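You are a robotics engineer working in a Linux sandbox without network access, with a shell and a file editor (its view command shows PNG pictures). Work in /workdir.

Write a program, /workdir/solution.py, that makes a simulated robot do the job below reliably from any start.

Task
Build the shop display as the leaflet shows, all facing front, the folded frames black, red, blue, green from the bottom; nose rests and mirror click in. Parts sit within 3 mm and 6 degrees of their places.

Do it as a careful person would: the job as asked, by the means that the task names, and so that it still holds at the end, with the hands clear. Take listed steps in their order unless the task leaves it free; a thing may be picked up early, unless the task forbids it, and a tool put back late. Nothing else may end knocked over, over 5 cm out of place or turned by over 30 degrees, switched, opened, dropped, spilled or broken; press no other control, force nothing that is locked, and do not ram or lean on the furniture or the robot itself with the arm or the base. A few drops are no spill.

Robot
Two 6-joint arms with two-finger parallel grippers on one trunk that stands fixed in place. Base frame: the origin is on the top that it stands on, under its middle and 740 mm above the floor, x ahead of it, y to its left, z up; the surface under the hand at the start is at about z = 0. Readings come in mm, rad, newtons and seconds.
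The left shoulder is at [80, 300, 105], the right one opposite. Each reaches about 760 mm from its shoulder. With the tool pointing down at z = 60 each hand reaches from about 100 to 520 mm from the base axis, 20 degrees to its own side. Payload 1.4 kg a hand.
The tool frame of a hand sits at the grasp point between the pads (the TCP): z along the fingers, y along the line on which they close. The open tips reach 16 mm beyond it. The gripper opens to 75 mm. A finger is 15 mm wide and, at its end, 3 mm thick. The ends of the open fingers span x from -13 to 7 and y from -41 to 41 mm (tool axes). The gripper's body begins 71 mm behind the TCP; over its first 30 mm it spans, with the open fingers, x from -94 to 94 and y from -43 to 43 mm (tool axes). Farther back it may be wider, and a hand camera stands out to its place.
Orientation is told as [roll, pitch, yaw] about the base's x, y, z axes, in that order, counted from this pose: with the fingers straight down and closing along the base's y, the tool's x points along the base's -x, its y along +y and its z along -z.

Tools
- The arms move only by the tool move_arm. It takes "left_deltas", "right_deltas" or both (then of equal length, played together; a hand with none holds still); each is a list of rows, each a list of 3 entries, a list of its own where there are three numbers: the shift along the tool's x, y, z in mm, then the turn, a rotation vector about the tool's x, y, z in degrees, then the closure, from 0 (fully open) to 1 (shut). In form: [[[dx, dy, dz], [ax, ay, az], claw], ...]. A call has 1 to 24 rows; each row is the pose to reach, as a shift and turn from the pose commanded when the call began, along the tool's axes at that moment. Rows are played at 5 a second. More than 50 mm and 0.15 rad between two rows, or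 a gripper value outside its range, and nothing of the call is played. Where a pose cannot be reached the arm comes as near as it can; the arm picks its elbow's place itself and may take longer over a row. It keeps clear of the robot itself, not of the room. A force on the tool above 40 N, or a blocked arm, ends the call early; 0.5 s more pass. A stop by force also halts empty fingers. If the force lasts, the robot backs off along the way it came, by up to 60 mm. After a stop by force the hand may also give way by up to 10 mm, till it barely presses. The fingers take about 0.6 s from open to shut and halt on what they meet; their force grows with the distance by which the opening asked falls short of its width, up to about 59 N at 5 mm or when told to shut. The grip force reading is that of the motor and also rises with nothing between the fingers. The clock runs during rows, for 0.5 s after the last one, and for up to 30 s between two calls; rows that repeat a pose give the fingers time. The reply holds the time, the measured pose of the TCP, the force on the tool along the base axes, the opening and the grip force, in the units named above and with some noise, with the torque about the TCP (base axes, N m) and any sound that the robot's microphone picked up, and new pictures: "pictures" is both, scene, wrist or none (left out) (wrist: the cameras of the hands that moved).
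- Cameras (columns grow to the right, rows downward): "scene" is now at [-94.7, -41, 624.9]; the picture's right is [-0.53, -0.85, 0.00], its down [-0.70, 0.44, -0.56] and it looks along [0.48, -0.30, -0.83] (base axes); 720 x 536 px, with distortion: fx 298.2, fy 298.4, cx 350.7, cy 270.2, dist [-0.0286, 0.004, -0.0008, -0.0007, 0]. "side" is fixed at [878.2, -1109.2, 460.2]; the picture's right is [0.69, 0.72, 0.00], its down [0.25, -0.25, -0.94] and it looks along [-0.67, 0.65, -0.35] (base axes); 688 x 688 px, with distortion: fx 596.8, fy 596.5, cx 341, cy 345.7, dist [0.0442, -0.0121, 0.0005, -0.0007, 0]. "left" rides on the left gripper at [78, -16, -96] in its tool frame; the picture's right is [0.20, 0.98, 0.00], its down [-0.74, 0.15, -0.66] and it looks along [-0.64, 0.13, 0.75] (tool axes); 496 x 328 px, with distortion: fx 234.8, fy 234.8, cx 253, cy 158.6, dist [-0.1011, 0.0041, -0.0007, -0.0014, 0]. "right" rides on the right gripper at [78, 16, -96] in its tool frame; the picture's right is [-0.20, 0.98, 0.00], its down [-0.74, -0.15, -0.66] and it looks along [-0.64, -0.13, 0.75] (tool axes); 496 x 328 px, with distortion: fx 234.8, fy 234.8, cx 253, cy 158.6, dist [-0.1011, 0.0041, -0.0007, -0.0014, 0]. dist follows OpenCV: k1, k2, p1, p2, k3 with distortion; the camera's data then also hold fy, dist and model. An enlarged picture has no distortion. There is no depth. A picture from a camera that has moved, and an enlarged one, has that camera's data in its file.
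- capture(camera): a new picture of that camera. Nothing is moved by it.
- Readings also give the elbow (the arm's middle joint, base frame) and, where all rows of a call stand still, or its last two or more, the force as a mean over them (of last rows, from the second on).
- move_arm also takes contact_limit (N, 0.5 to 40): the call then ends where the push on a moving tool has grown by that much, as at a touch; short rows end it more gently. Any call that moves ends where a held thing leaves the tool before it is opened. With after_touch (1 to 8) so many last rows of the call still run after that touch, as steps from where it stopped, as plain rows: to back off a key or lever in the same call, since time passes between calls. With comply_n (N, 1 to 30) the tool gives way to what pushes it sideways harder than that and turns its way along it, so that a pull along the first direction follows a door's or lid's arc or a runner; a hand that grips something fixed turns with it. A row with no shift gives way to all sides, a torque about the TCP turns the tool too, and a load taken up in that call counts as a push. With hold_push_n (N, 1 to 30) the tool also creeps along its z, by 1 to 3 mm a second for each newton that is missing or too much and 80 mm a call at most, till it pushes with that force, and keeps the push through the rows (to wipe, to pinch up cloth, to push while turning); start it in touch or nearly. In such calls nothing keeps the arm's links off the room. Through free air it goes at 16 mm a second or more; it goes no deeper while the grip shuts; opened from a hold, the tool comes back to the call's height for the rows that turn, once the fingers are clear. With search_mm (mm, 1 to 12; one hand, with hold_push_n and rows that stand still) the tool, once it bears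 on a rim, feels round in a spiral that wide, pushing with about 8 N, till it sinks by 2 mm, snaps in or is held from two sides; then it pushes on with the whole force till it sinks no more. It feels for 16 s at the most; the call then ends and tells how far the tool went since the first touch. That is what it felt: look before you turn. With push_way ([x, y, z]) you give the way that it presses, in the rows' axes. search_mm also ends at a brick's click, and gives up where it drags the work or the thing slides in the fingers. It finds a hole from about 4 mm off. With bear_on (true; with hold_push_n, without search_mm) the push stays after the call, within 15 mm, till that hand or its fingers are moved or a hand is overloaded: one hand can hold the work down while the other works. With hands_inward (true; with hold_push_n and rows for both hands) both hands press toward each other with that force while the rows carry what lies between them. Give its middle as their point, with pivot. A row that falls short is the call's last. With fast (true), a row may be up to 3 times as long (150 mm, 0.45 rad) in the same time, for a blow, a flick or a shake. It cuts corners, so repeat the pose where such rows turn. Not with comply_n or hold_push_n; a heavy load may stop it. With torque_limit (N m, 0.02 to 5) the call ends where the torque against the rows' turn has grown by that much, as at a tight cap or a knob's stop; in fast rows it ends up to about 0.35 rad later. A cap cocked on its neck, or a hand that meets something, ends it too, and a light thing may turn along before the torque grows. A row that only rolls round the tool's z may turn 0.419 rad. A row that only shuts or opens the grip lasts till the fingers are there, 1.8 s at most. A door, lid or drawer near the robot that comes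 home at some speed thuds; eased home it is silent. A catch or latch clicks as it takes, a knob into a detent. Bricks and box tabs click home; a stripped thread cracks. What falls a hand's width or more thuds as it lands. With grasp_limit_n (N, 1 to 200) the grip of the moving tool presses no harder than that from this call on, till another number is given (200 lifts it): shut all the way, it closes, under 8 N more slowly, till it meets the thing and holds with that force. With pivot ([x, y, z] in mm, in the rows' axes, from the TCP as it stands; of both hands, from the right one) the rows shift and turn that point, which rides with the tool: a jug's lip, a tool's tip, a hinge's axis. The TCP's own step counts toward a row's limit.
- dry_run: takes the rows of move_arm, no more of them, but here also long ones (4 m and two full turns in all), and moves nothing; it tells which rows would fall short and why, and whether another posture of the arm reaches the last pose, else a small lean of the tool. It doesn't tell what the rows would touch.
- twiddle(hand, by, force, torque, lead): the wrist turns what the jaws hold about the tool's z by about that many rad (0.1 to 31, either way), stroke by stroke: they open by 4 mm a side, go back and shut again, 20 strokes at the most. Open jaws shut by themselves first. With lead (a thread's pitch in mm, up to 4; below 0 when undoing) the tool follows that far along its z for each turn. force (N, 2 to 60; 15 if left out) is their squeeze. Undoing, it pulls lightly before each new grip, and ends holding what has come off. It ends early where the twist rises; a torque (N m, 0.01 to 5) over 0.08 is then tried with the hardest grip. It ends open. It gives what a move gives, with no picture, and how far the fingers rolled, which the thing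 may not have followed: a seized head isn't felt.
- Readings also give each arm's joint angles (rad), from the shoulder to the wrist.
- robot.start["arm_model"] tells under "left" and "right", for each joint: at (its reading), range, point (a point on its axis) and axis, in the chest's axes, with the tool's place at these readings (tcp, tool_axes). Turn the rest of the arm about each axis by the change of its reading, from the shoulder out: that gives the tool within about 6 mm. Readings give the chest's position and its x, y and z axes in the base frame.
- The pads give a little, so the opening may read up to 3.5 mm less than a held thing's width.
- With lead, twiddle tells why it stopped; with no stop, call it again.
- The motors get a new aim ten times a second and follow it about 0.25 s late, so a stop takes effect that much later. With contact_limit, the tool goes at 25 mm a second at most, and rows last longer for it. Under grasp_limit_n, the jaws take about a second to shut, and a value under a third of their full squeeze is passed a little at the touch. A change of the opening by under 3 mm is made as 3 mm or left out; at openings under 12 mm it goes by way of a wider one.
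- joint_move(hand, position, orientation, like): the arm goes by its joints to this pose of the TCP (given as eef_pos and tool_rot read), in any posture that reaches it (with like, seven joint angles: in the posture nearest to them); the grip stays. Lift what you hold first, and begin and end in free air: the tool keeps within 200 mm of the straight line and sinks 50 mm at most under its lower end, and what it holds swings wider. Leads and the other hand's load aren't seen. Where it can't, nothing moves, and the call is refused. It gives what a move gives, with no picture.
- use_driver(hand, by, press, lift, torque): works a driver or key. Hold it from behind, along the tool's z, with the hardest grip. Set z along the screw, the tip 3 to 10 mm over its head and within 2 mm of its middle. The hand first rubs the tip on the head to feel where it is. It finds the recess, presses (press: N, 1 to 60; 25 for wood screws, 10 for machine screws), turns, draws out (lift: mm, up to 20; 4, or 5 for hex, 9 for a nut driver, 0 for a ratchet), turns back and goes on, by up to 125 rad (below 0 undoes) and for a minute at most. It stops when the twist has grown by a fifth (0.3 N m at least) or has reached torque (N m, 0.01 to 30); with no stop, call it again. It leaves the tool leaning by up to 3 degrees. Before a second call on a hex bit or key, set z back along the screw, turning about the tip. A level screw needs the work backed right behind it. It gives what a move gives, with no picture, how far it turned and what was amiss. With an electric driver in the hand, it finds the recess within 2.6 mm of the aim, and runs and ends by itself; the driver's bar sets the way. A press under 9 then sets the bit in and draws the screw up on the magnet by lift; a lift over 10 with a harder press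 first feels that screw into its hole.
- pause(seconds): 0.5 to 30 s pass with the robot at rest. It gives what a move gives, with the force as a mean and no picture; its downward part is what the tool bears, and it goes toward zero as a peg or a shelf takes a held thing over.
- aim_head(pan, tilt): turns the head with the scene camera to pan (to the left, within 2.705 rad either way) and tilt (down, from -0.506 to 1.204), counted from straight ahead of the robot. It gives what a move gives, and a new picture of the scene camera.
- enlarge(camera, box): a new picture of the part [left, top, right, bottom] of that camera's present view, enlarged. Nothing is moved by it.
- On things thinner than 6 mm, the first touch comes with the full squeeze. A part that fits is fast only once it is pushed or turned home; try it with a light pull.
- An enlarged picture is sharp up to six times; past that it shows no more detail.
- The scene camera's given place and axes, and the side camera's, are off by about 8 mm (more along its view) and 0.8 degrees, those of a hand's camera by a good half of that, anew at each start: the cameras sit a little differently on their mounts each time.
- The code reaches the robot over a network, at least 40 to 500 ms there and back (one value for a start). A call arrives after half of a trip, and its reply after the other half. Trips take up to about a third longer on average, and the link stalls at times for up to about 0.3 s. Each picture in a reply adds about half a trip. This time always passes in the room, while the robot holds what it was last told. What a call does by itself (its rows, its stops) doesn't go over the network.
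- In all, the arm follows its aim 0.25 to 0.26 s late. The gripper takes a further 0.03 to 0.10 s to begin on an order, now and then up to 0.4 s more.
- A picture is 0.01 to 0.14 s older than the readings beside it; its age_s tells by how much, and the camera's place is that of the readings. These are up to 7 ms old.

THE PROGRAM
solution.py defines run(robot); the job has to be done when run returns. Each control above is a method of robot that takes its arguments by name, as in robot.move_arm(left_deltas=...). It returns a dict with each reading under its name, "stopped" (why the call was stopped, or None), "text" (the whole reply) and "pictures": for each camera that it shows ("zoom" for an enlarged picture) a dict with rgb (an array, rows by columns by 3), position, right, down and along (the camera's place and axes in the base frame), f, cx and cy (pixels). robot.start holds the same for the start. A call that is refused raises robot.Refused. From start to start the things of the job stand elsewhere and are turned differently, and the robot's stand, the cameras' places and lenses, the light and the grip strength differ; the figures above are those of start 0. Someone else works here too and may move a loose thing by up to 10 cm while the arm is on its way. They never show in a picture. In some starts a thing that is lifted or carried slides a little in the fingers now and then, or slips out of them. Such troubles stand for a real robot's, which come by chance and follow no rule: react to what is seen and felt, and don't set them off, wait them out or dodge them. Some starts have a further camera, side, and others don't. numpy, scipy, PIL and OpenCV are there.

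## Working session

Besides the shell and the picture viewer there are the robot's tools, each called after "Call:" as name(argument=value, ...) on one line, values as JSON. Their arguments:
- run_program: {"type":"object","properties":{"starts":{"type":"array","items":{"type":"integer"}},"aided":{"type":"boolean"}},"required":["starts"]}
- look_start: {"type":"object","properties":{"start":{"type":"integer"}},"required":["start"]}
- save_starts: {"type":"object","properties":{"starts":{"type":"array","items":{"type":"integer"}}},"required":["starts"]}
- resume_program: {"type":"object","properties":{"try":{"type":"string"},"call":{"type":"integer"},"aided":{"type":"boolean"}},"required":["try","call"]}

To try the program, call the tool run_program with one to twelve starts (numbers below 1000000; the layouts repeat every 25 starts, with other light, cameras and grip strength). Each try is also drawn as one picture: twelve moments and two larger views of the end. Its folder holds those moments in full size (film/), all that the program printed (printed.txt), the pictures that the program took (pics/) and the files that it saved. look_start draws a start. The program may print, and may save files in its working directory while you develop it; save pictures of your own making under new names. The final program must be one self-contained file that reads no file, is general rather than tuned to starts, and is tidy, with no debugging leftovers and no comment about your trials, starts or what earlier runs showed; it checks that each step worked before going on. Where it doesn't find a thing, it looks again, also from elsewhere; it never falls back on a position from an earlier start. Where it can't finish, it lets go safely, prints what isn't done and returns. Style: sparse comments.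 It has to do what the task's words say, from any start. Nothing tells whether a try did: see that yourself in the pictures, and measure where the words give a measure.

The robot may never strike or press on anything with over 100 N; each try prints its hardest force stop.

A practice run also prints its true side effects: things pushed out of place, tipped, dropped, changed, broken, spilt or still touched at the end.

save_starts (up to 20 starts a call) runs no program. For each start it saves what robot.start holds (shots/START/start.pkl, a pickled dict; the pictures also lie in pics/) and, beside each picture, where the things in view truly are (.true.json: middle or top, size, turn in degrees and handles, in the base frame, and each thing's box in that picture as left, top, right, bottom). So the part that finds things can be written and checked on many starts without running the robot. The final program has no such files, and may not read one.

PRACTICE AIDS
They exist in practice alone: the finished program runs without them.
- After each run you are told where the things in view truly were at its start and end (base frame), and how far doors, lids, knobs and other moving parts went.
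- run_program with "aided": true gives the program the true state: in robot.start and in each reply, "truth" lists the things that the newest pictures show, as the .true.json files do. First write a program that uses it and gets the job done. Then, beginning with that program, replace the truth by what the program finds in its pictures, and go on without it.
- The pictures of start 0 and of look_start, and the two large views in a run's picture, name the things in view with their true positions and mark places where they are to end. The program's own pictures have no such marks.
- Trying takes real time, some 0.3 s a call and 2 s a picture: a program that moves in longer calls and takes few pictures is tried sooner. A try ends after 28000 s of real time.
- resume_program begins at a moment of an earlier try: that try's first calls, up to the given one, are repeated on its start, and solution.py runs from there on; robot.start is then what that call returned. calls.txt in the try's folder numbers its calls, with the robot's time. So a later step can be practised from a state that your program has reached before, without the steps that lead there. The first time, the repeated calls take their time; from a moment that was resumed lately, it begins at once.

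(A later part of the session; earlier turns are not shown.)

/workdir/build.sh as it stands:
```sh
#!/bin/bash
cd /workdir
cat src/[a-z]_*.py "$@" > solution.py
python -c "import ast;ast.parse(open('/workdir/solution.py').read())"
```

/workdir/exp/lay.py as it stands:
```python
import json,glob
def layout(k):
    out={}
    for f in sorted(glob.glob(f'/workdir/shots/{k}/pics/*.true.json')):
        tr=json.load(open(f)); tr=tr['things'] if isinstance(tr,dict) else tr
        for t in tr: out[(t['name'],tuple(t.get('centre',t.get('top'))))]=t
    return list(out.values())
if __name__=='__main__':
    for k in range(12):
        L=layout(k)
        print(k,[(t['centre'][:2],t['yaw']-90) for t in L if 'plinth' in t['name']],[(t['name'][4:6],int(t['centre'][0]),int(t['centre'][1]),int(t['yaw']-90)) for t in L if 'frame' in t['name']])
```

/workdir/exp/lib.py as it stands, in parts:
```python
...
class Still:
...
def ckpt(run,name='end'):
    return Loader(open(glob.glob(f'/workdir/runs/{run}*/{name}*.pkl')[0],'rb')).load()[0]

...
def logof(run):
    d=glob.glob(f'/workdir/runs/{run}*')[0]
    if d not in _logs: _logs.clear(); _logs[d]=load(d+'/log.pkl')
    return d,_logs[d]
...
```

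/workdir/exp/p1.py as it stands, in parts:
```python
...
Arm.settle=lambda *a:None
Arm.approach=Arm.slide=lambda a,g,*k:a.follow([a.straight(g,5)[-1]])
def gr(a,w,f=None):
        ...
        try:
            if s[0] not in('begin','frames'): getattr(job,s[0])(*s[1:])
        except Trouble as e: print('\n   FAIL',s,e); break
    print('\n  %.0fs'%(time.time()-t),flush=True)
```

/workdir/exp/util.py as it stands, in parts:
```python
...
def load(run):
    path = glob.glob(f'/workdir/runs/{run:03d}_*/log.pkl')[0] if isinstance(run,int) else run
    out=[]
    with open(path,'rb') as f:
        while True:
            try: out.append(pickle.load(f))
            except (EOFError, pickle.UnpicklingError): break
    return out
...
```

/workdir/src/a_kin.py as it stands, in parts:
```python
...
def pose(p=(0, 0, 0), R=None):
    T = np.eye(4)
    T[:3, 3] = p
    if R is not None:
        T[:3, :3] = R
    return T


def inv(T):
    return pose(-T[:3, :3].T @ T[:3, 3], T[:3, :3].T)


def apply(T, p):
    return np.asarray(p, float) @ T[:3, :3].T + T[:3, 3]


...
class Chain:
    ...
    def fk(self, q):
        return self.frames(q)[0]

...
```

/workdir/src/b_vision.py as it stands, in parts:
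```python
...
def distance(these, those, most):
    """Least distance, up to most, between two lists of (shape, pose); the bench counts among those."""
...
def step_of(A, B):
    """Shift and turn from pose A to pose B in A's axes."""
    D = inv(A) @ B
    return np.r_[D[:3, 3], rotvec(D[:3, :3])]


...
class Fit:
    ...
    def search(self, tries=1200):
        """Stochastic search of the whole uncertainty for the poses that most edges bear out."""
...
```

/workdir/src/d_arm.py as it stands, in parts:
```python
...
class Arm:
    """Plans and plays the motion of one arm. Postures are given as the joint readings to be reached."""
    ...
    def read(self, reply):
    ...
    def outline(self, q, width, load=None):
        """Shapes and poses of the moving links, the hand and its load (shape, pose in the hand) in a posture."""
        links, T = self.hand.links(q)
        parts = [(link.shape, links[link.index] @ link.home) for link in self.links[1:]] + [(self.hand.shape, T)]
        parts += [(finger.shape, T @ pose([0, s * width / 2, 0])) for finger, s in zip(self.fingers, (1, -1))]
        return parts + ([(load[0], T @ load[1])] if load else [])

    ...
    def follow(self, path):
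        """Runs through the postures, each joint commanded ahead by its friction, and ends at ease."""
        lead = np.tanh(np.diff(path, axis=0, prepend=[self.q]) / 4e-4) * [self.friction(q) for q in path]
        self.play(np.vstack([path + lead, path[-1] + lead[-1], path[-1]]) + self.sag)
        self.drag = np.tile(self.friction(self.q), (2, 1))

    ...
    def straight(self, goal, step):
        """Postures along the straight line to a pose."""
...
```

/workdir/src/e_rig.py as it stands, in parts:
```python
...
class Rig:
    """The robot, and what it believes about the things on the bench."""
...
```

View /workdir/runs/016_start0/film.png

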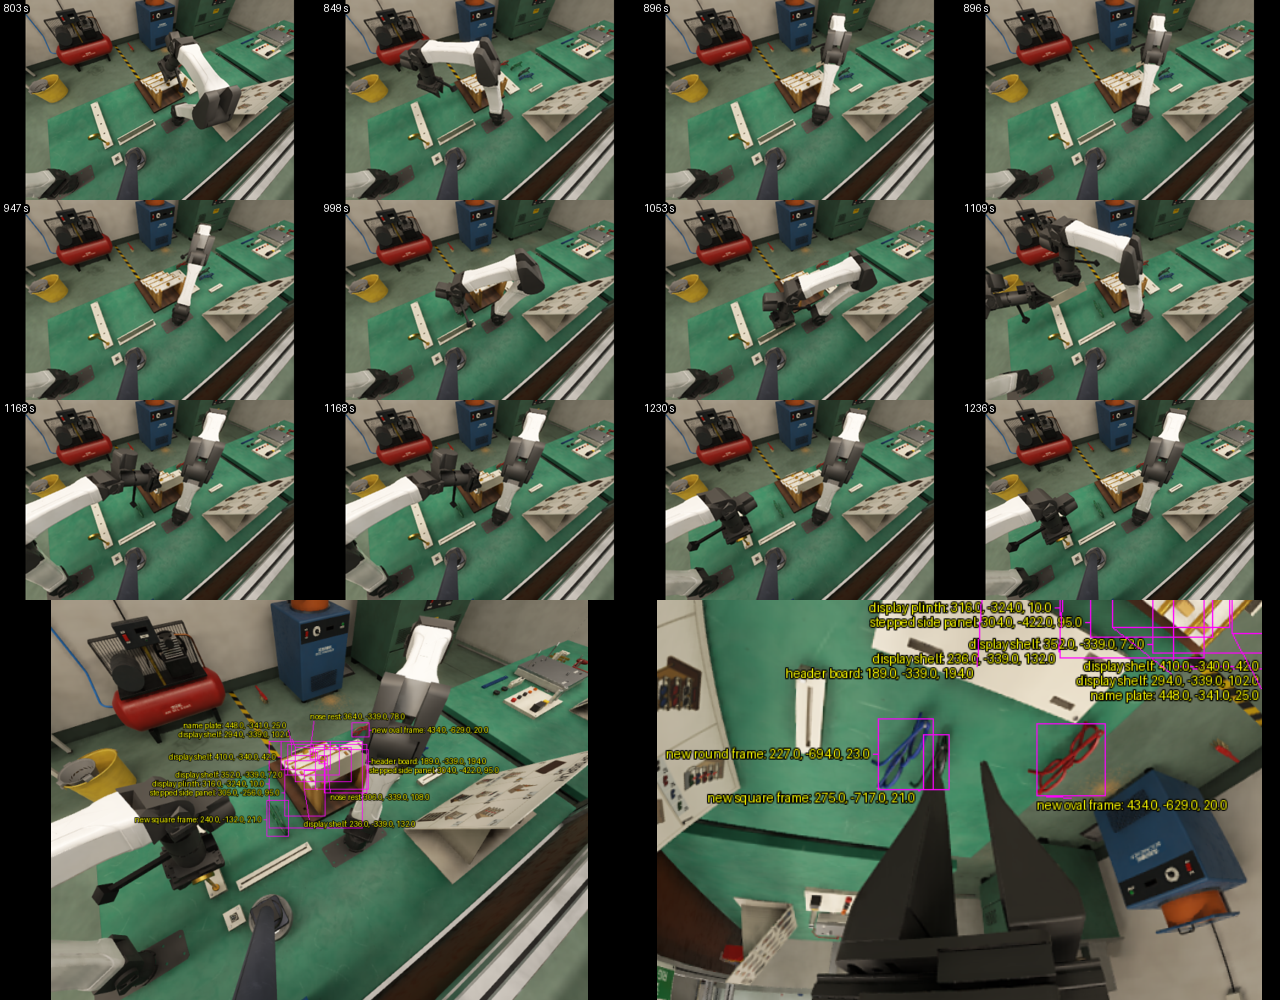

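```bash
cd /workdir/exp && python - <<'E'
from lib import *
d,L=logof('016')
for e in L:
    if e['n'] in (600,601,667,673,687) :
        if e['name']=='aims': print('   aims',e['kw']['by'],e['kw']['aims'][-1],e['kw']['aims'].max(0))
        else: print(e['n'],e['r']['text'][:700].split('left_eef')[0], [k for k in e['r'] if 'left' not in k and 'right' not in k])
job=ckpt('016'); c=job.right.chain; print(c.low,c.high)
print(L[-2]['r'].get('text') or L[-3]['r'].get('text'))
E
```

```text
600 clock: 1039.2
 ['stopped', 'text', 'clock', 'chest position', 'chest axes', 'head pan, tilt', 'pictures']
   aims slide [ 1.25 -0.5   2.42  0.89  1.49 -0.26] [ 1.25 -0.5   2.42  0.99  1.49 -0.26]
601 clock: 1041.5
 ['stopped', 'text', 'clock', 'chest position', 'chest axes', 'head pan, tilt', 'pictures']
   aims trim [ 1.24 -0.51  2.42  0.88  1.48 -0.26] [ 1.24 -0.51  2.42  0.92  1.48 -0.26]
667 clock: 1179.5
 ['stopped', 'text', 'clock', 'chest position', 'chest axes', 'head pan, tilt', 'pictures']
   aims follow [ 0.36 -0.88  2.49  1.03  0.6  -0.92] [ 1.19  0.29  2.5   1.52  1.19 -0.17]
673 clock: 1187.5
 ['stopped', 'text', 'clock', 'chest position', 'chest axes', 'head pan, tilt', 'pictures']
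   aims slide [ 0.59 -0.93  2.62  0.74  0.68 -0.63] [ 0.59 -0.8   2.62  1.41  0.68 -0.63]
687 clock: 1216.1
 ['stopped', 'text', 'clock', 'chest position', 'chest axes', 'head pan, tilt', 'pictures']
   aims slide [ 0.74 -0.91  2.73  0.5   0.79 -0.47] [ 0.74 -0.74  2.73  1.33  0.79 -0.47]
[-2.58 -1.54  0.03 -1.54  0.03 -2.06] [3.02 2.06 3.05 1.54 3.11 2.06]
clock: 1235.6
left_eef_pos: [159.9, 144.8, 133.5]
left_tool_rot: [-0.005, 0.262, -1.531]
left_wrist_force: [3.0, -1.6, 3.2]
left_mean force: [2.33, -0.95, 3.11]
left_wrist_torque: [-0.12, 0.15, 0.09]
left_opening: 29.8
left_gripper_force: 0.1
left_joint angles: [1.164, 0.031, 0.0, 1.836, 1.52, 1.658, -0.356]
left_elbow: [70.8, 274.0, 368.9]
right_eef_pos: [219.7, -525.4, 200.0]
right_tool_rot: [-0.019, -0.258, -0.979]
right_wrist_force: [0.3, -0.4, 0.0]
right_mean force: [0.1, -0.34, 0.0]
right_wrist_torque: [0.02, 0.03, 0.04]
right_opening: 19.9
right_gripper_force: 0.1
right_joint angles: [-0.942, -0.012, 0.0, 1.524, 1.374, 1.6, 0.035]
right_elbow: [70.0, -312.9, 369.0]
left joints allow a turn about the tool's z of: [0.0, 0.0]
chest position: [-0.0, 0.0, 104.9]
chest axes: [[1.0, 0.0, 0.0], [0.0, 1.0, 0.0], [0.0, 0.0, 1.0]]
head pan, tilt: [-0.56, 0.974]
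```

```bash
cd /workdir && cat > exp/y1.py <<'E'

def run(robot):
    rig=Rig(robot); arm=rig.left
    q0=arm.q
    out=open('out.txt','w')
    for j2,j4,j5 in [(-0.5,0.9,1.5),(-0.5,0.3,1.5),(-0.5,1.5,1.5),(-0.9,0.5,0.8),(0,0.5,1.57),(0,-0.3,1.57),(-0.9,1.3,0.6),(-1.2,1.3,1.57),(-0.5,0,1.57)]:
        qs=[np.array([0.3,j2,j3,j4,j5,0]) for j3 in np.arange(2.0,2.9,0.05)]
        qs=list(np.linspace(q0,qs[0],6)[1:-1])+qs
        steps=[step_of(arm.chain.fk(q0),arm.chain.fk(q)) for q in qs]
        r=robot.dry_run(left_deltas=[[d[:3].tolist(),np.degrees(d[3:]).tolist(),0] for d in steps])
        print(j2,j4,j5,r['text'][:900],file=out)
E
./build.sh exp/y1.py
```

```text
(no output)
```

Call:
run_program(starts=[0], aided=true)

```text
start 0: the program ran to its end; ended at 2 s after 9 calls; force stops 0; side effects: none; picture: runs/017_start0/film.png
truly, at the start (base frame, mm): display plinth middle [316.0, -324.0, 10.0], turned 90.0 degrees; stepped side panel middle [283.0, -558.0, 91.0], turned 90.0 degrees; stepped side panel middle [283.0, -502.0, 91.0], turned 90.0 degrees; display shelf middle [400.0, -73.0, 6.0], turned 90.0 degrees; new square frame middle [275.0, -717.0, 21.0], turned 95.0 degrees; display shelf middle [336.0, -60.0, 6.0], turned 90.0 degrees; new oval frame middle [434.0, -629.0, 20.0], turned 92.0 degrees; display shelf middle [274.0, -72.0, 6.0], turned 89.0 degrees; new round frame middle [227.0, -694.0, 23.0], turned 79.0 degrees; display shelf middle [193.0, -58.0, 6.0], turned 88.0 degrees; new square frame middle [362.0, -717.0, 21.0], turned 94.0 degrees; header board middle [115.0, -65.0, 38.0], turned 90.0 degrees; name plate middle [115.0, -685.0, 21.0], turned 90.0 degrees; nose rest middle [205.0, 95.0,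 20.0], turned 90.0 degrees; nose rest middle [270.0, 95.0, 20.0], turned 90.0 degrees; nose rest middle [335.0, 95.0, 20.0], turned 90.0 degrees
truly, at the end (base frame, mm): display plinth middle [316.0, -324.0, 10.0], turned 90.0 degrees; stepped side panel middle [283.0, -558.0, 91.0], turned 90.0 degrees; stepped side panel middle [283.0, -502.0, 91.0], turned 90.0 degrees; display shelf middle [400.0, -73.0, 6.0], turned 90.0 degrees; new square frame middle [275.0, -717.0, 21.0], turned 95.0 degrees; display shelf middle [336.0, -60.0, 6.0], turned 90.0 degrees; new oval frame middle [434.0, -629.0, 20.0], turned 92.0 degrees; display shelf middle [274.0, -72.0, 6.0], turned 89.0 degrees; new round frame middle [227.0, -694.0, 23.0], turned 79.0 degrees; display shelf middle [193.0, -58.0, 6.0], turned 88.0 degrees; new square frame middle [362.0, -717.0, 21.0], turned 94.0 degrees; header board middle [115.0, -65.0, 38.0], turned 90.0 degrees; name plate middle [115.0, -685.0, 21.0], turned 90.0 degrees; nose rest middle [205.0, 95.0, 20.0], turned 90.0 degrees; nose rest middle [270.0, 95.0, 20.0], turned 90.0 degrees; nose rest middle [335.0, 95.0, 20.0], turned 90.0 degrees
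```

```bash
cd /workdir && cut -c1-700 runs/017*/out.txt | head -70
```

```text
-0.5 0.9 1.5 left hand would fall short: row 14, 15, 16, 17, 18, 19, 20, 21, 22 (row 14: the arm would meet the robot's body; short by 17.0 mm and 0.052 rad; no clear posture reaches the last pose from here)
-0.5 0.3 1.5 left hand would fall short: row 22 (row 22: the arm would meet the robot's body; short by 15.0 mm and 0.035 rad; no clear posture reaches the last pose from here; it does with the tool turned by [-0.227, 0.07, -0.122] rad about the base axes)
-0.5 1.5 1.5 left hand would fall short: row 11, 12, 13, 14, 15, 16, 17, 18, 19, 20, 21, 22 (row 11: the arm would meet the robot's body; short by 11.0 mm and 0.035 rad; no clear posture reaches the last pose from here)
-0.9 0.5 0.8 left hand would fall short: row 19, 20, 21, 22 (row 19: the arm would meet the robot's body; short by 9.0 mm and 0.017 rad; no clear posture reaches the last pose from here; it does with the tool turned by [0.192, -0.052, 0.175] rad about the base axes)
0 0.5 1.57 left hand would fall short: row 18, 19, 20, 21, 22 (row 18: the arm would meet the robot's body; short by 8.0 mm and 0.017 rad; no clear posture reaches the last pose from here)
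0 -0.3 1.57 every row is in reach
-0.9 1.3 0.6 left hand would fall short: row 18, 19, 20, 21, 22 (row 18: the arm would meet the robot's body; short by 12.0 mm and 0.052 rad; no clear posture reaches the last pose from here)
-1.2 1.3 1.57 left hand would fall short: row 12, 13, 14, 15, 16, 17, 18, 19, 20, 21, 22 (row 12: the arm would meet the robot's body; short by 15.0 mm and 0.052 rad; no clear posture reaches the last pose from here)
-0.5 0 1.57 every row is in reach
```

```bash
cd /workdir && cat > exp/y1.py <<'E'

def run(robot):
    import re,pickle
    rig=Rig(robot); arm=rig.left
    q0=arm.q; rng=np.random.default_rng(1); res=[]
    for k in range(160):
        j1,j2,j4,j5,j6=rng.uniform([-0.3,-1.1,0.2,0.5,-1.8],[0.6,0.0,1.5,2.5,1.8])
        qs=[np.array([j1,j2,j3,j4,j5,j6]) for j3 in np.arange(1.9,2.9,0.05)]
        qs=list(np.linspace(q0,qs[0],6)[1:-1])+qs
        steps=[step_of(arm.chain.fk(q0),arm.chain.fk(q)) for q in qs]
        try: r=robot.dry_run(left_deltas=[[d[:3].tolist(),np.degrees(d[3:]).tolist(),0.6] for d in steps])
        except robot.Refused as e: continue
        res.append((qs,r['text']))
    pickle.dump(res,open('res.pkl','wb'))
E
./build.sh exp/y1.py
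```

```text
(no output)
```

Call:
resume_program(try="017_start0", call=1)

```text
start 0: the program crashed; ended at 0 s after 0 calls; force stops 0; side effects: none; picture: runs/018_start0/film.png
truly, at the start (base frame, mm): display plinth middle [316.0, -324.0, 10.0], turned 90.0 degrees; stepped side panel middle [283.0, -558.0, 91.0], turned 90.0 degrees; stepped side panel middle [283.0, -502.0, 91.0], turned 90.0 degrees; display shelf middle [400.0, -73.0, 6.0], turned 90.0 degrees; new square frame middle [275.0, -717.0, 21.0], turned 95.0 degrees; display shelf middle [336.0, -60.0, 6.0], turned 90.0 degrees; new oval frame middle [434.0, -629.0, 20.0], turned 92.0 degrees; display shelf middle [274.0, -72.0, 6.0], turned 89.0 degrees; new round frame middle [227.0, -694.0, 23.0], turned 79.0 degrees; display shelf middle [193.0, -58.0, 6.0], turned 88.0 degrees; new square frame middle [362.0, -717.0, 21.0], turned 94.0 degrees; header board middle [115.0, -65.0, 38.0], turned 90.0 degrees; name plate middle [115.0, -685.0, 21.0], turned 90.0 degrees; nose rest middle [205.0, 95.0, 20.0], turned 90.0 degrees; nose rest middle [270.0, 95.0, 20.0], turned 90.0 degrees; nose rest middle [335.0, 95.0, 20.0], turned 90.0 degrees
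truly, at the end (base frame, mm): display plinth middle [316.0, -324.0, 10.0], turned 90.0 degrees; stepped side panel middle [283.0, -558.0, 91.0], turned 90.0 degrees; stepped side panel middle [283.0, -502.0, 91.0], turned 90.0 degrees; display shelf middle [400.0, -73.0, 6.0], turned 90.0 degrees; new square frame middle [275.0, -717.0, 21.0], turned 95.0 degrees; display shelf middle [336.0, -60.0, 6.0], turned 90.0 degrees; new oval frame middle [434.0, -629.0, 20.0], turned 92.0 degrees; display shelf middle [274.0, -72.0, 6.0], turned 89.0 degrees; new round frame middle [227.0, -694.0, 23.0], turned 79.0 degrees; display shelf middle [193.0, -58.0, 6.0], turned 88.0 degrees; new square frame middle [362.0, -717.0, 21.0], turned 94.0 degrees; header board middle [115.0, -65.0, 38.0], turned 90.0 degrees; name plate middle [115.0, -685.0, 21.0], turned 90.0 degrees; nose rest middle [205.0, 95.0, 20.0], turned 90.0 degrees; nose rest middle [270.0, 95.0, 20.0], turned 90.0 degrees; nose rest middle [335.0, 95.0, 20.0], turned 90.0 degrees
Traceback (most recent call last):
  File "solution.py", line 1802, in run
    rig=Rig(robot); arm=rig.left
  File "solution.py", line 1230, in __init__
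    self.right, self.left = self.arms = Arm(self, 'right'), Arm(self, 'left')
                                        ~~~^^^^^^^^^^^^^^^
  File "solution.py", line 880, in __init__
    self.camera = Node(side, T=inv(self.pose_read(start)) @ camera_pose(start['pictures'][side]), parent=self.hand)
                                                                        ~~~~~~~~~~~~~~~~~^^^^^^
KeyError: 'right'
```

```bash
cd /workdir/exp && cat > y2.py <<'E'
from lib import *
import re
Rig.learn=lambda *a:None
rig=Rig(Still(0)); arm=rig.left; arm.hand.errors*=0
res=pickle.load(open(glob.glob('/workdir/runs/018*/res.pkl')[0],'rb'))
D=[]
for qs,t in res:
    m=re.search(r'\(row (\d+): ([^;]*); short by ([\d.]+) mm and ([\d.]+) rad',t)
    if not m: D.append((qs[-1],False,'')); continue
    k=int(m[1])-1
    if k<5: print('early',qs[k],m[2]); continue
    q=qs[k].copy(); q[2]-=min(float(m[3])/300,0.05); D.append((q,True,m[2]))
def parts(q):
    links,T=arm.hand.links(q)
    own=[(l.shape,links[l.index]@l.home) for l in arm.links]
    o=arm.outline(q,30)
    up=lambda P:[(s,pose([0,0,500])@T) for s,T in P]
    return [distance(up(a),up(b),150) for a in ([o[2]],[o[3]],o[4:]) for b in ([own[0]],[own[1]])]+[T[2,3]]
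if __name__=='__main__':
  for q,lim,why_ in sorted(D,key=lambda d:(d[1],d[0][3]))[::2]:
    print(q,lim,np.array(parts(q)).round(),why_[:30] if 'body' not in why_ else '')
E
python y2.py
```

```text
Traceback (most recent call last):
  File "/workdir/exp/y2.py", line 5, in <module>
    res=pickle.load(open(glob.glob('/workdir/runs/018*/res.pkl')[0],'rb'))
                         ~~~~~~~~~~~~~~~~~~~~~~~~~~~~~~~~~~~~~~~^^^
IndexError: list index out of range
```

Call:
run_program(starts=[0], aided=true)

```text
start 0: the program ran to its end; ended at 38 s after 160 calls; force stops 0; side effects: none; picture: runs/019_start0/film.png
truly, at the start (base frame, mm): display plinth middle [316.0, -324.0, 10.0], turned 90.0 degrees; stepped side panel middle [283.0, -558.0, 91.0], turned 90.0 degrees; stepped side panel middle [283.0, -502.0, 91.0], turned 90.0 degrees; display shelf middle [400.0, -73.0, 6.0], turned 90.0 degrees; new square frame middle [275.0, -717.0, 21.0], turned 95.0 degrees; display shelf middle [336.0, -60.0, 6.0], turned 90.0 degrees; new oval frame middle [434.0, -629.0, 20.0], turned 92.0 degrees; display shelf middle [274.0, -72.0, 6.0], turned 89.0 degrees; new round frame middle [227.0, -694.0, 23.0], turned 79.0 degrees; display shelf middle [193.0, -58.0, 6.0], turned 88.0 degrees; new square frame middle [362.0, -717.0, 21.0], turned 94.0 degrees; header board middle [115.0, -65.0, 38.0], turned 90.0 degrees; name plate middle [115.0, -685.0, 21.0], turned 90.0 degrees; nose rest middle [205.0, 95.0, 20.0], turned 90.0 degrees; nose rest middle [270.0, 95.0, 20.0], turned 90.0 degrees; nose rest middle [335.0, 95.0, 20.0], turned 90.0 degrees
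truly, at the end (base frame, mm): display plinth middle [316.0, -324.0, 10.0], turned 90.0 degrees; stepped side panel middle [283.0, -558.0, 91.0], turned 90.0 degrees; stepped side panel middle [283.0, -502.0, 91.0], turned 90.0 degrees; display shelf middle [400.0, -73.0, 6.0], turned 90.0 degrees; new square frame middle [275.0, -717.0, 21.0], turned 95.0 degrees; display shelf middle [336.0, -60.0, 6.0], turned 90.0 degrees; new oval frame middle [434.0, -629.0, 20.0], turned 92.0 degrees; display shelf middle [274.0, -72.0, 6.0], turned 89.0 degrees; new round frame middle [227.0, -694.0, 23.0], turned 79.0 degrees; display shelf middle [193.0, -58.0, 6.0], turned 88.0 degrees; new square frame middle [362.0, -717.0, 21.0], turned 94.0 degrees; header board middle [115.0, -65.0, 38.0], turned 90.0 degrees; name plate middle [115.0, -685.0, 21.0], turned 90.0 degrees; nose rest middle [205.0, 95.0, 20.0], turned 90.0 degrees; nose rest middle [270.0, 95.0, 20.0], turned 90.0 degrees; nose rest middle [335.0, 95.0, 20.0], turned 90.0 degrees
```

```bash
cd /workdir/exp && sed -i 's/runs\/018/runs\/019/' y2.py && python y2.py
```

```text
[ 0.47 -0.62  2.85  0.2   0.92  0.94] False [50. 45. 45. 60. 68. 92. 60.] 
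[-0.15 -1.07  2.85  0.29  2.43  0.52] False [ 48.  45.  42.  56.  56.  81. 112.] 
[ 0.05 -1.08  2.85  0.31  0.93 -0.31] False [48. 45. 14. 43. 60. 89. 98.] 
[-0.23 -1.02  2.85  0.32  2.17  0.06] False [50. 45. 15. 49. 62. 88. 86.] 
[-0.06 -0.78  2.85  0.33  1.98  0.54] False [ 53.  45.  28.  54.  62. 102.  30.] 
[ 0.44 -0.28  2.85  0.36  2.11  1.19] False [ 49.  46.  45.  54.  43.  90. -51.] 
[ 0.54 -0.14  2.85  0.38  2.08  0.63] False [ 53.  45.  16.  52.  41.  93. -64.] 
[ 0.16 -0.05  2.85  0.39  2.4  -0.68] False [53. 45. 14. 22. 44. 75. -6.] 
[ 0.4  -1.08  2.85  0.41  1.12  0.12] False [49. 45. -6. 26. 56. 91. 76.] 
[ 0.52 -0.27  2.85  0.43  2.14 -0.72] False [ 50.  46.  15.  27.  39.  87. -17.] 
[-0.02 -0.72  2.85  0.45  2.42  1.09] False [50. 46. 39. 47. 50. 77. 33.] 
[ 0.24 -0.2   2.85  0.45  2.33  1.7 ] False [ 53.  46.  39.  46.  49.  75. -49.] 
[ 0.03 -0.98  2.85  0.46  1.07 -0.67] False [53. 46. 19. 41. 46. 87. 51.] 
[ 0.37 -0.61  2.85  0.47  2.31 -1.74] False [47. 46. 40. 46. 52. 76. 67.] 
[-0.07 -1.02  2.85  0.54  2.03  0.71] False [52. 47. 28. 39. 42. 81. 47.] 
[ 0.34 -0.14  2.85  0.55  1.83  1.53] False [ 50.  47.  30.  37.  28.  85. -75.] 
[ 0.35 -0.5   2.85  0.56  0.82  1.69] False [46. 47. 34. 39. 43. 67. 47.] 
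[ 0.36 -0.44  2.85  0.57  2.07 -0.9 ] False [47. 47. 16. 37. 36. 80. -4.] 
[ 0.57 -0.66  2.85  0.58  2.19 -1.35] False [48. 47. 29. 36. 40. 67. 45.] 
[ 0.12 -0.13  2.85  0.61  0.54  1.17] False [49. 47. 26. 32. 37. 62. 48.] 
[ 0.43 -0.41  2.85  0.67  2.02 -1.7 ] False [47. 48. 22. 29. 26. 69. -6.] 
[ 0.16 -0.81  2.85  0.71  1.57 -1.23] False [47. 48. 19. 28. 38. 86.  2.] 
[ 0.11 -0.95  2.85  0.72  0.91 -0.86] False [47. 49.  8. 26. 21. 59. 26.] 
[ 0.31 -0.62  2.85  0.74  1.92 -0.69] False [46. 48. -2. 19. 18. 65. -7.] 
[ 0.3  -0.92  2.85  0.77  1.38  0.48] False [47. 48. -6. 18. 23. 57.  7.] 
[ 0.38 -0.79  2.85  0.83  2.46  1.66] False [48. 47. 10. 20. 23. 49. 24.] 
[ 0.03 -0.97  2.85  0.88  2.1   1.41] False [47. 47.  5. 16. 17. 49. 12.] 
[ 0.52 -0.11  2.67  0.33  1.25 -0.16] True [ 94.  81.  15.  48.  83. 102. -42.] 
[ 0.12 -0.14  2.7   0.38  1.35  0.13] True [ 87.  75.  12.  35.  81.  99. -44.] 
[-0.24 -0.19  2.75  0.41  1.25 -0.66] True [ 75.  64.  19.  45.  56.  99. -50.] 
[ 0.21 -0.14  2.7   0.46  0.71 -0.38] True [88. 74.  3. 29. 56. 78. -3.] 
[-0.23 -0.56  2.7   0.48  0.77  0.02] True [ 83.  74. -11.  14.  62.  82.  62.] 
[-0.26 -0.2   2.82  0.51  2.1   0.51] True [ 61.  52.  -4.  45.  41.  81. -47.] 
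[-0.03 -0.    2.68  0.54  2.2   0.38] True [ 94.  77.  -2.  36.  51.  71. -38.] 
[-0.18 -0.67  2.61  0.64  2.25 -0.29] True [108.  89. -12.   8.  65.  73.  92.] 
[ 0.32 -0.9   2.83  0.72  0.51 -0.86] True [53. 52.  0. 33. 30. 50. 64.] 
[ 0.45 -0.07  2.48  0.78  1.96 -0.25] True [127. 110. -11.   5.  67.  82.   5.] 
[ 0.22 -0.04  2.77  0.8   2.17 -1.6 ] True [66. 64. 12. 37. 10. 57. -5.] 
[-0.05 -0.64  2.62  0.81  2.1   0.51] True [98. 90. -5. 23. 29. 50. 46.] 
[ 0.1  -0.69  2.77  0.82  0.76 -1.  ] True [66. 65.  5. 36. 14. 47. 28.] 
[ 0.59 -0.67  2.75  0.85  0.86  1.16] True [70. 68. 15. 38. 25. 48. 71.] 
[ 0.09 -0.44  2.75  0.85  1.33  0.67] True [66. 67.  5. 31. 17. 48. -6.] 
[-0.05 -0.1   2.66  0.87  1.11 -1.17] True [ 92.  85.  19.  41.  21.  52. -30.] 
[-0.1  -0.44  2.62  0.89  1.39  0.29] True [96. 91. -0. 17. 30. 47. 15.] 
[ 0.17 -0.57  2.75  0.9   0.93  1.  ] True [71. 67.  8. 31. 18. 42. 51.] 
[-0.18 -0.52  2.73  0.91  1.49 -1.06] True [76. 72.  6. 31. 15. 43. -6.] 
[-0.18 -0.49  2.8   0.95  0.76  0.78] True [58. 56.  4. 20. 14. 37. 55.] 
[ 0.28 -0.16  2.64  0.97  1.02  1.22] True [94. 88. 21. 40. 26. 44. 29.] 
[ 0.13 -0.68  2.75  1.    1.   -1.44] True [74. 66.  3. 22. 10. 38.  8.] 
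[ 0.22 -1.02  2.7   1.01  2.   -1.29] True [83. 76.  7. 27. 11. 37. 85.] 
[ 0.14 -0.69  2.64  1.01  1.5  -1.67] True [98. 87. 18. 34. 23. 40. 36.] 
[ 0.05 -0.03  2.35  1.01  1.89  0.08] True [150. 127.   8.   5.  78.  85.  25.] 
[ 0.12 -1.    2.61  1.02  1.73 -1.68] True [100.  92.  23.  35.  22.  41.  97.] 
[-0.05 -0.86  2.67  1.03  2.11  1.67] True [88. 82. 14. 29. 17. 38. 51.] 
[ 0.38 -0.7   2.35  1.03  1.26 -0.43] True [150. 128.   9.   7.  60.  81. 117.] 
[ 0.55 -0.04  2.48  1.04  1.06  0.76] True [128. 114.  29.  53.  25.  42.  39.] 
[ 0.54 -0.11  2.55  1.13  1.85  0.79] True [100. 102.   1.  12.   3.  15.  11.] 
[-0.11 -0.01  2.55  1.14  2.24 -1.62] True [ 93. 101.  18.  26.  18.  33.  47.] 
[-0.   -0.43  2.32  1.15  0.76 -0.62] True [149. 133.   4.   3.  65.  84. 115.] 
[ 0.41 -0.75  2.44  1.16  1.24 -0.73] True [120. 120.  -7.  11.  19.  36.  89.] 
[ 0.16 -0.54  2.66  1.18  0.8   1.15] True [67. 79.  0. 23.  6. 29. 95.] 
[ 0.34 -0.04  2.54  1.19  1.92  0.8 ] True [ 90. 103.  -6.   8.  -5.  10.  19.] 
[ 0.41 -0.78  2.47  1.2   1.55 -1.26] True [103. 114.  14.  33.  14.  28.  85.] 
[ 0.08 -0.31  2.63  1.2   0.72  1.61] True [71. 85. -4. 16. -1. 24. 94.] 
[ 0.21 -0.67  2.45  1.23  1.71  1.3 ] True [102. 116.  21.  29.  15.  27.  76.] 
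[-0.06 -0.47  2.35  1.25  1.03 -0.78] True [121. 131.   1.   5.  32.  55.  89.] 
[ 0.45 -1.04  2.45  1.28  2.13  1.53] True [ 95. 107.  18.  27.  17.  26. 122.] 
[ 0.31 -1.03  2.55  1.29  2.44  1.22] True [ 73.  86.  -2.  16.   4.  24. 108.] 
[ 0.43 -0.84  2.47  1.3   1.92 -1.08] True [ 88.  98.  11.  30.   7.  29. 111.] 
[ 0.21 -0.1   2.5   1.32  2.34  1.57] True [79. 89.  4. 17.  5. 20. 40.] 
[ 0.19 -0.69  2.27  1.33  2.33  0.47] True [123. 135.  12.   4.  48.  80. 155.] 
[-0.27 -1.05  2.32  1.33  1.17 -0.65] True [111. 123.  12.   2.  20.  44. 145.] 
[-0.06 -0.12  2.57  1.38  0.55 -1.77] True [58. 67. -5. 14.  9. 21. 58.] 
[ 0.43 -0.23  2.41  1.39  1.84  0.69] True [84. 93.  8. 14. -8.  8. 66.] 
[ 0.38 -0.44  2.25  1.39  1.88  0.  ] True [118. 123.  30.  -4.  27.  37. 114.] 
[ 0.03 -0.49  2.3   1.4   0.5  -1.22] True [107. 110.  -4.   6.  47.  50. 149.] 
[-0.02 -0.66  2.47  1.42  0.9   1.76] True [ 73.  75.  -5.   9. -12.   8. 135.] 
[-0.24 -1.    2.36  1.45  2.01 -0.58] True [ 96.  93.  19.  28.  12.  27. 143.] 
[ 0.12 -0.81  2.27  1.46  1.29 -1.04] True [104. 109.  26.  23.  15.  19. 131.] 
[-0.11 -0.95  2.28  1.48  0.51 -0.48] True [107. 105.  34.  -6.  50.  66. 199.] 
```

```bash
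cd /workdir && python - <<'E'
s=open('exp/p1.py').read()
s=s.replace("Arm.approach=Arm.slide=lambda a,g,*k:a.follow([a.straight(g,5)[-1]])","""SELF=[]
def selfd(a,q):
    links,T=a.hand.links(q); up=lambda P:[(s,pose([0,0,500])@T) for s,T in P]
    return distance(up(a.outline(q,a.width)[2:]),up([(l.shape,links[l.index]@l.home) for l in a.links[:2]]),60)
def sl(a,g,*k):
    a.follow([a.straight(g,5)[-1]]); d=selfd(a,a.q)
    if d<40: SELF.append((a.side,a.q,a.width,d))
Arm.slide=sl
Arm.trim=lambda a,g,*k,**kw:sl(a,g)
def dip(a,angle): a.follow([a.q+np.eye(6)[1]*angle])
Arm.dip=dip""")
s=s.replace("getattr(job,s[0])(*s[1:])\n","""
                SELF.clear(); getattr(job,s[0])(*s[1:])
                if SELF: m=min(SELF,key=lambda m:m[3]); print('\\n      SELF',s,m[0],m[1],'%.0f'%m[3]); ALL.extend(SELF)
""").replace("if __name__","ALL=[]\nif __name__")
s+="    pickle.dump(ALL,open('/workdir/tmp/self_%s.pkl'%sys.argv[1],'wb'))\n"
open('exp/p1.py','w').write(s)
E
cd exp; python - <<'E'
from lay import layout
for k in range(12): print(k,[(t['centre'][:2],round(t['yaw']-90)) for t in layout(k) if 'plinth' in t['name']])
E
(timeout 550 python p1.py 9 > ../tmp/p9.txt 2>&1 &) ; timeout 550 python p1.py 0 ; sleep 20; cat ../tmp/p9.txt
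```

```text
0 [([316.0, -324.0], 0)]
1 [([313.0, -344.0], 0)]
2 [([272.0, -322.0], -4)]
3 [([308.0, -345.0], -3)]
4 [([302.0, -313.0], -3)]
5 [([294.0, -319.0], -5)]
6 [([305.0, -325.0], 2)]
7 [([285.0, -322.0], 6)]
8 [([298.0, -322.0], -2)]
9 [([266.0, -331.0], -1)]
10 [([276.0, -339.0], 4)]
11 [([285.0, -345.0], -1)]
0 [ 316. -324.] 0
| panel 7.0 x283 r(22,0,32)w0t0 | panel 7.0 x283 r(22,0,32)w0t0 | shelf 7.0 x400 r(0,0,10)w90t0 | shelf 7.0 x336 r(0,0,10)w90t0 | shelf 7.0 x274 r(0,0,10)w90t0 | shelf 7.0 x193 r(0,-48,10)w90t10 | rest 7.0 x400 r(0,0,16)w90t-20 | rest 7.0 x270 r(0,0,16)w90t0 | rest 7.0 x205 r(0,0,16)w90t0 | rest 6.2 x335 r(0,0,11)w0t-25 
      SELF ('rest', 3) right [-0.25 -0.55  2.13  1.12  1.47 -0.23] 27
| plate 7.0 x115 r(0,0,29)w-90t0 | black later 7.0 | red later 4.3 RELAY 7.0 x215 y-130 w90 r(-6,48,35)w-90t-15 | blue later 7.0 | green later 4.4 r(0,-60,60)w90t-20 l(0,75,58)w-90t-65 
      SELF ('header',) right [ 1.23 -0.51  2.41  0.9   1.46 -0.32] -5
| mirror 7.0 x140 l(0,0,100)w-90t-60 
      SELF ('mirror',) left [ 0.59 -0.99  2.57  0.78  0.76 -0.65] -10
| black 7.0 x279 r(-6,-48,35)w-90t-15 | red 7.0 x215 r(-6,-48,35)w-90t-15 | blue 7.0 x231 r(-6,-48,35)w-90t-15 | green 4.4 x366 r(-6,-58,35)w-90t-45 
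  16s
```

```bash
cd /workdir/exp; cat ../tmp/p9.txt; ps aux | grep p1.py | head -3
```

```text
9 [ 266. -331.] -1
| panel 7.0 x283 r(22,0,32)w0t0 | panel 7.0 x283 r(22,0,32)w0t0 | shelf 7.0 x329 r(0,-62,10)w-90t10 | shelf 7.0 x256 r(0,0,10)w90t-10 | shelf 0.5 x410 RELAY 7.0 x265 y-55 w0 l(0,25,10)w-90t-10 r(0,-25,10)w90t-10 | shelf 6.0 x188 r(0,-62,10)w90t20 L3 
      SELF ('shelf', 3) right [ 0.   -0.62  2.21  1.5   1.92 -1.55] 23
| rest 5.8 x270 r(0,0,16)w90t0 | rest 7.0 x205 r(0,0,16)w90t0 | rest 0.5 x400 RELAY 5.8 x270 y95 w0 l(0,0,16)w-90t0 r(0,0,16)w90t0 | rest 2.9 x335 r(0,0,11)w0t-35 
      SELF ('rest', 3) right [-0.54 -0.88  2.28  1.18  1.28 -0.44] 7
| plate 7.0 x115 r(0,0,29)w-90t0 | black later 0.5 RELAY 6.0 x215 y-130 w90 r(-6,48,35)w-90t-15 | red later 0.5 RELAY 7.0 x215 y-79 w90 r(-6,48,35)w-90t-35 | blue later 7.0 | green later 0.5 RELAY 7.0 x215 y-28 w90 r(-6,48,35)w-90t-15 r(0,-75,60)w90t-20 l(0,75,58)w-90t-65 
      SELF ('header',) right [ 1.2  -0.58  2.44  0.94  1.45 -0.35] -11
| mirror 7.0 x140 l(0,0,100)w-90t-60 
      SELF ('mirror',) left [ 0.59 -0.99  2.57  0.78  0.76 -0.65] -10
| black 6.0 x215 r(-6,-48,35)w-90t-15 L3 | red 7.0 x215 r(-6,-48,35)w-90t-15 | blue 7.0 x189 r(-6,-48,35)w-90t-25 | green 7.0 x215 r(-6,-58,35)w-90t-25 
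  40s
agent     5019  0.0  0.0   4320  2692 ?        S    17:00   0:00 grep p1.py
```

```bash
cd /workdir/exp && cat > y3.py <<'E'
from y2 import *
# where do upper-arm axis and base lie in the tool frame at the limit?
base=arm.chain.point[0]*[1,1,0]
def geo(q):
    links,T=arm.hand.links(q)
    U=links[1]@arm.links[1].home
    return inv(T),apply(U,base+[20,0,105]),apply(U,base+[20,0,369])
def seg(p,a,b):
    t=np.clip((p-a)@(b-a)/((b-a)@(b-a)),0,1); return np.linalg.norm(p-a-t*(b-a)),t
rows=[]
for q,lim,w in D:
    if not lim: continue
    Ti,a,b=geo(q); a,b=apply(Ti,a),apply(Ti,b)
    d,t=seg(np.array([88,-18,-110.]),a,b)
    d2,t2=seg(np.array([0,0,10.]),a,b)
    d3,t3=seg(np.array([0,0,-72.]),a,b)
    rows.append((d,t,d2,t2,d3,t3,inv(Ti)[2,3],q))
for r in sorted(rows,key=lambda r:r[0])[:70]: print('cam %.0f t%.2f  tip %.0f t%.2f  body %.0f t%.2f  z%.0f'%r[:7],r[7][1:])
E
python y3.py
```

```text
cam 48 t0.39  tip 96 t0.00  body 114 t0.13  z114 [-0.44  2.25  1.39  1.88  0.  ]
cam 50 t0.41  tip 171 t0.11  body 135 t0.23  z199 [-0.95  2.28  1.48  0.51 -0.48]
cam 51 t0.37  tip 138 t0.00  body 123 t0.12  z101 [-0.16  2.35  1.32  2.25 -0.1 ]
cam 54 t0.24  tip 126 t0.00  body 119 t0.00  z47 [-0.12  2.35  1.15  1.32 -0.05]
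cam 57 t0.19  tip 146 t0.00  body 132 t0.11  z155 [-0.69  2.27  1.33  2.33  0.47]
cam 57 t0.23  tip 140 t0.00  body 132 t0.00  z60 [-0.18  2.31  1.14  1.23 -0.19]
cam 58 t0.07  tip 168 t0.00  body 142 t0.00  z71 [-0.49  2.4   0.92  1.5  -0.27]
cam 58 t0.21  tip 120 t0.00  body 118 t0.00  z63 [-0.19  2.32  1.24  1.17 -0.57]
cam 58 t0.11  tip 169 t0.00  body 145 t0.01  z115 [-0.43  2.32  1.15  0.76 -0.62]
cam 59 t0.25  tip 101 t0.00  body 107 t0.03  z145 [-1.05  2.32  1.33  1.17 -0.65]
cam 60 t0.11  tip 160 t0.00  body 141 t0.00  z25 [-0.03  2.35  1.01  1.89  0.08]
cam 60 t0.02  tip 171 t0.00  body 141 t0.08  z149 [-0.49  2.3   1.4   0.5  -1.22]
cam 60 t0.14  tip 172 t0.00  body 115 t0.00  z105 [-0.86  2.65  0.85  0.7   0.05]
cam 61 t0.10  tip 172 t0.00  body 148 t0.00  z99 [-0.48  2.35  1.01  1.   -0.36]
cam 61 t0.01  tip 152 t0.00  body 124 t0.00  z135 [-0.97  2.43  1.01  2.05  0.41]
cam 61 t0.00  tip 197 t0.00  body 156 t0.00  z101 [-0.69  2.47  0.75  1.83 -0.16]
cam 61 t0.00  tip 211 t0.00  body 152 t0.00  z94 [-0.7   2.65  0.53  0.72 -0.23]
cam 62 t0.00  tip 200 t0.00  body 147 t0.00  z92 [-0.67  2.61  0.64  2.25 -0.29]
cam 62 t0.00  tip 169 t0.00  body 117 t0.00  z-14 [-0.2   2.65  0.81  1.05 -0.77]
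cam 62 t0.11  tip 157 t0.00  body 139 t0.00  z117 [-0.7   2.35  1.03  1.26 -0.43]
cam 63 t0.01  tip 191 t0.00  body 151 t0.00  z5 [-0.07  2.48  0.78  1.96 -0.25]
cam 63 t0.00  tip 169 t0.00  body 137 t0.00  z100 [-0.75  2.45  0.9   1.3  -0.54]
cam 63 t0.13  tip 124 t0.00  body 115 t0.00  z89 [-0.47  2.35  1.25  1.03 -0.78]
cam 63 t0.03  tip 183 t0.00  body 152 t0.00  z22 [-0.04  2.39  0.9   2.05  0.11]
cam 65 t0.00  tip 161 t0.00  body 125 t0.00  z119 [-0.72  2.45  1.18  0.63 -1.2 ]
cam 65 t0.11  tip 118 t0.00  body 102 t0.00  z89 [-0.75  2.44  1.16  1.24 -0.73]
cam 65 t0.07  tip 193 t0.00  body 137 t0.00  z70 [-0.4   2.65  0.7   2.47 -0.34]
cam 65 t0.00  tip 209 t0.00  body 147 t0.00  z62 [-0.56  2.7   0.48  0.77  0.02]
cam 66 t0.00  tip 167 t0.00  body 115 t0.00  z46 [-0.64  2.62  0.81  2.1   0.51]
cam 66 t0.00  tip 213 t0.00  body 150 t0.00  z17 [-0.41  2.7   0.46  0.99 -0.02]
cam 67 t0.05  tip 147 t0.00  body 99 t0.00  z15 [-0.44  2.62  0.89  1.39  0.29]
cam 69 t0.00  tip 131 t0.00  body 85 t0.00  z108 [-1.03  2.55  1.29  2.44  1.22]
cam 70 t0.08  tip 161 t0.00  body 99 t0.00  z4 [-0.3   2.75  0.83  2.07 -0.51]
cam 71 t0.00  tip 210 t0.00  body 148 t0.00  z-17 [-0.34  2.71  0.48  1.2  -0.42]
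cam 72 t0.00  tip 205 t0.00  body 140 t0.00  z-16 [-0.36  2.75  0.47  1.21  0.16]
cam 73 t0.03  tip 192 t0.00  body 127 t0.00  z87 [-0.83  2.78  0.58  2.41 -0.5 ]
cam 74 t0.00  tip 214 t0.00  body 153 t0.00  z-3 [-0.14  2.7   0.46  0.71 -0.38]
cam 75 t0.08  tip 160 t0.00  body 102 t0.00  z-12 [-0.    2.7   0.82  1.09  0.29]
cam 76 t0.00  tip 146 t0.00  body 97 t0.00  z58 [-0.12  2.57  1.38  0.55 -1.77]
cam 79 t0.00  tip 170 t0.00  body 106 t0.00  z28 [-0.69  2.77  0.82  0.76 -1.  ]
cam 79 t0.00  tip 223 t0.00  body 154 t0.00  z53 [-0.55  2.8   0.25  0.7   0.09]
cam 81 t0.00  tip 181 t0.00  body 112 t0.00  z64 [-0.9   2.83  0.72  0.51 -0.86]
cam 85 t0.00  tip 226 t0.00  body 162 t0.00  z-44 [-0.14  2.7   0.38  1.35  0.13]
cam 87 t0.00  tip 205 t0.00  body 145 t0.00  z-38 [-0.    2.68  0.54  2.2   0.38]
cam 88 t0.39  tip 87 t0.00  body 100 t0.08  z102 [-0.57  2.35  1.36  1.35  0.32]
cam 88 t0.01  tip 103 t0.00  body 74 t0.00  z19 [-0.04  2.54  1.19  1.92  0.8 ]
cam 89 t0.00  tip 218 t0.00  body 150 t0.00  z-45 [-0.31  2.8   0.37  1.47 -0.51]
cam 91 t0.21  tip 66 t0.00  body 77 t0.02  z66 [-0.23  2.41  1.39  1.84  0.69]
cam 91 t0.00  tip 240 t0.00  body 177 t0.00  z-42 [-0.11  2.67  0.33  1.25 -0.16]
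cam 94 t0.00  tip 113 t0.00  body 81 t0.00  z11 [-0.11  2.55  1.13  1.85  0.79]
cam 96 t0.49  tip 110 t0.00  body 113 t0.15  z143 [-1.    2.36  1.45  2.01 -0.58]
cam 98 t0.00  tip 220 t0.00  body 156 t0.00  z-36 [-0.09  2.75  0.4   2.01 -0.67]
cam 99 t0.08  tip 74 t0.00  body 78 t0.03  z84 [-0.47  2.4   1.46  2.05  1.05]
cam 99 t0.00  tip 196 t0.00  body 128 t0.00  z-47 [-0.2   2.82  0.51  2.1   0.51]
cam 100 t0.00  tip 165 t0.00  body 102 t0.00  z61 [-0.91  2.77  1.    0.58 -1.47]
cam 101 t0.00  tip 220 t0.00  body 156 t0.00  z-50 [-0.19  2.75  0.41  1.25 -0.66]
cam 103 t0.00  tip 166 t0.00  body 120 t0.00  z5 [-0.08  2.6   1.01  0.73 -1.39]
cam 105 t0.00  tip 152 t0.00  body 99 t0.00  z-6 [-0.52  2.73  0.91  1.49 -1.06]
cam 106 t0.00  tip 166 t0.00  body 118 t0.00  z-30 [-0.1   2.66  0.87  1.11 -1.17]
cam 109 t0.02  tip 155 t0.00  body 96 t0.00  z-6 [-0.44  2.75  0.85  1.33  0.67]
cam 109 t0.00  tip 150 t0.00  body 94 t0.00  z8 [-0.68  2.75  1.    1.   -1.44]
cam 111 t0.25  tip 83 t0.00  body 112 t0.07  z131 [-0.81  2.27  1.46  1.29 -1.04]
cam 118 t0.00  tip 129 t0.00  body 98 t0.00  z40 [-0.1   2.5   1.32  2.34  1.57]
cam 119 t0.00  tip 103 t0.00  body 95 t0.00  z68 [-0.36  2.41  1.39  2.15  1.39]
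cam 119 t0.47  tip 124 t0.00  body 113 t0.12  z108 [-0.38  2.45  1.43  2.11 -0.77]
cam 119 t0.42  tip 149 t0.00  body 117 t0.06  z93 [-0.29  2.57  1.28  2.29 -0.82]
cam 124 t0.26  tip 166 t0.00  body 104 t0.00  z55 [-0.49  2.8   0.95  0.76  0.78]
cam 131 t0.39  tip 162 t0.00  body 118 t0.02  z123 [-1.06  2.68  1.2   2.4  -0.99]
cam 131 t0.00  tip 181 t0.00  body 133 t0.00  z36 [-0.39  2.63  0.96  0.63 -1.61]
cam 131 t0.00  tip 176 t0.00  body 125 t0.00  z-23 [-0.23  2.71  0.85  0.95 -1.46]
```

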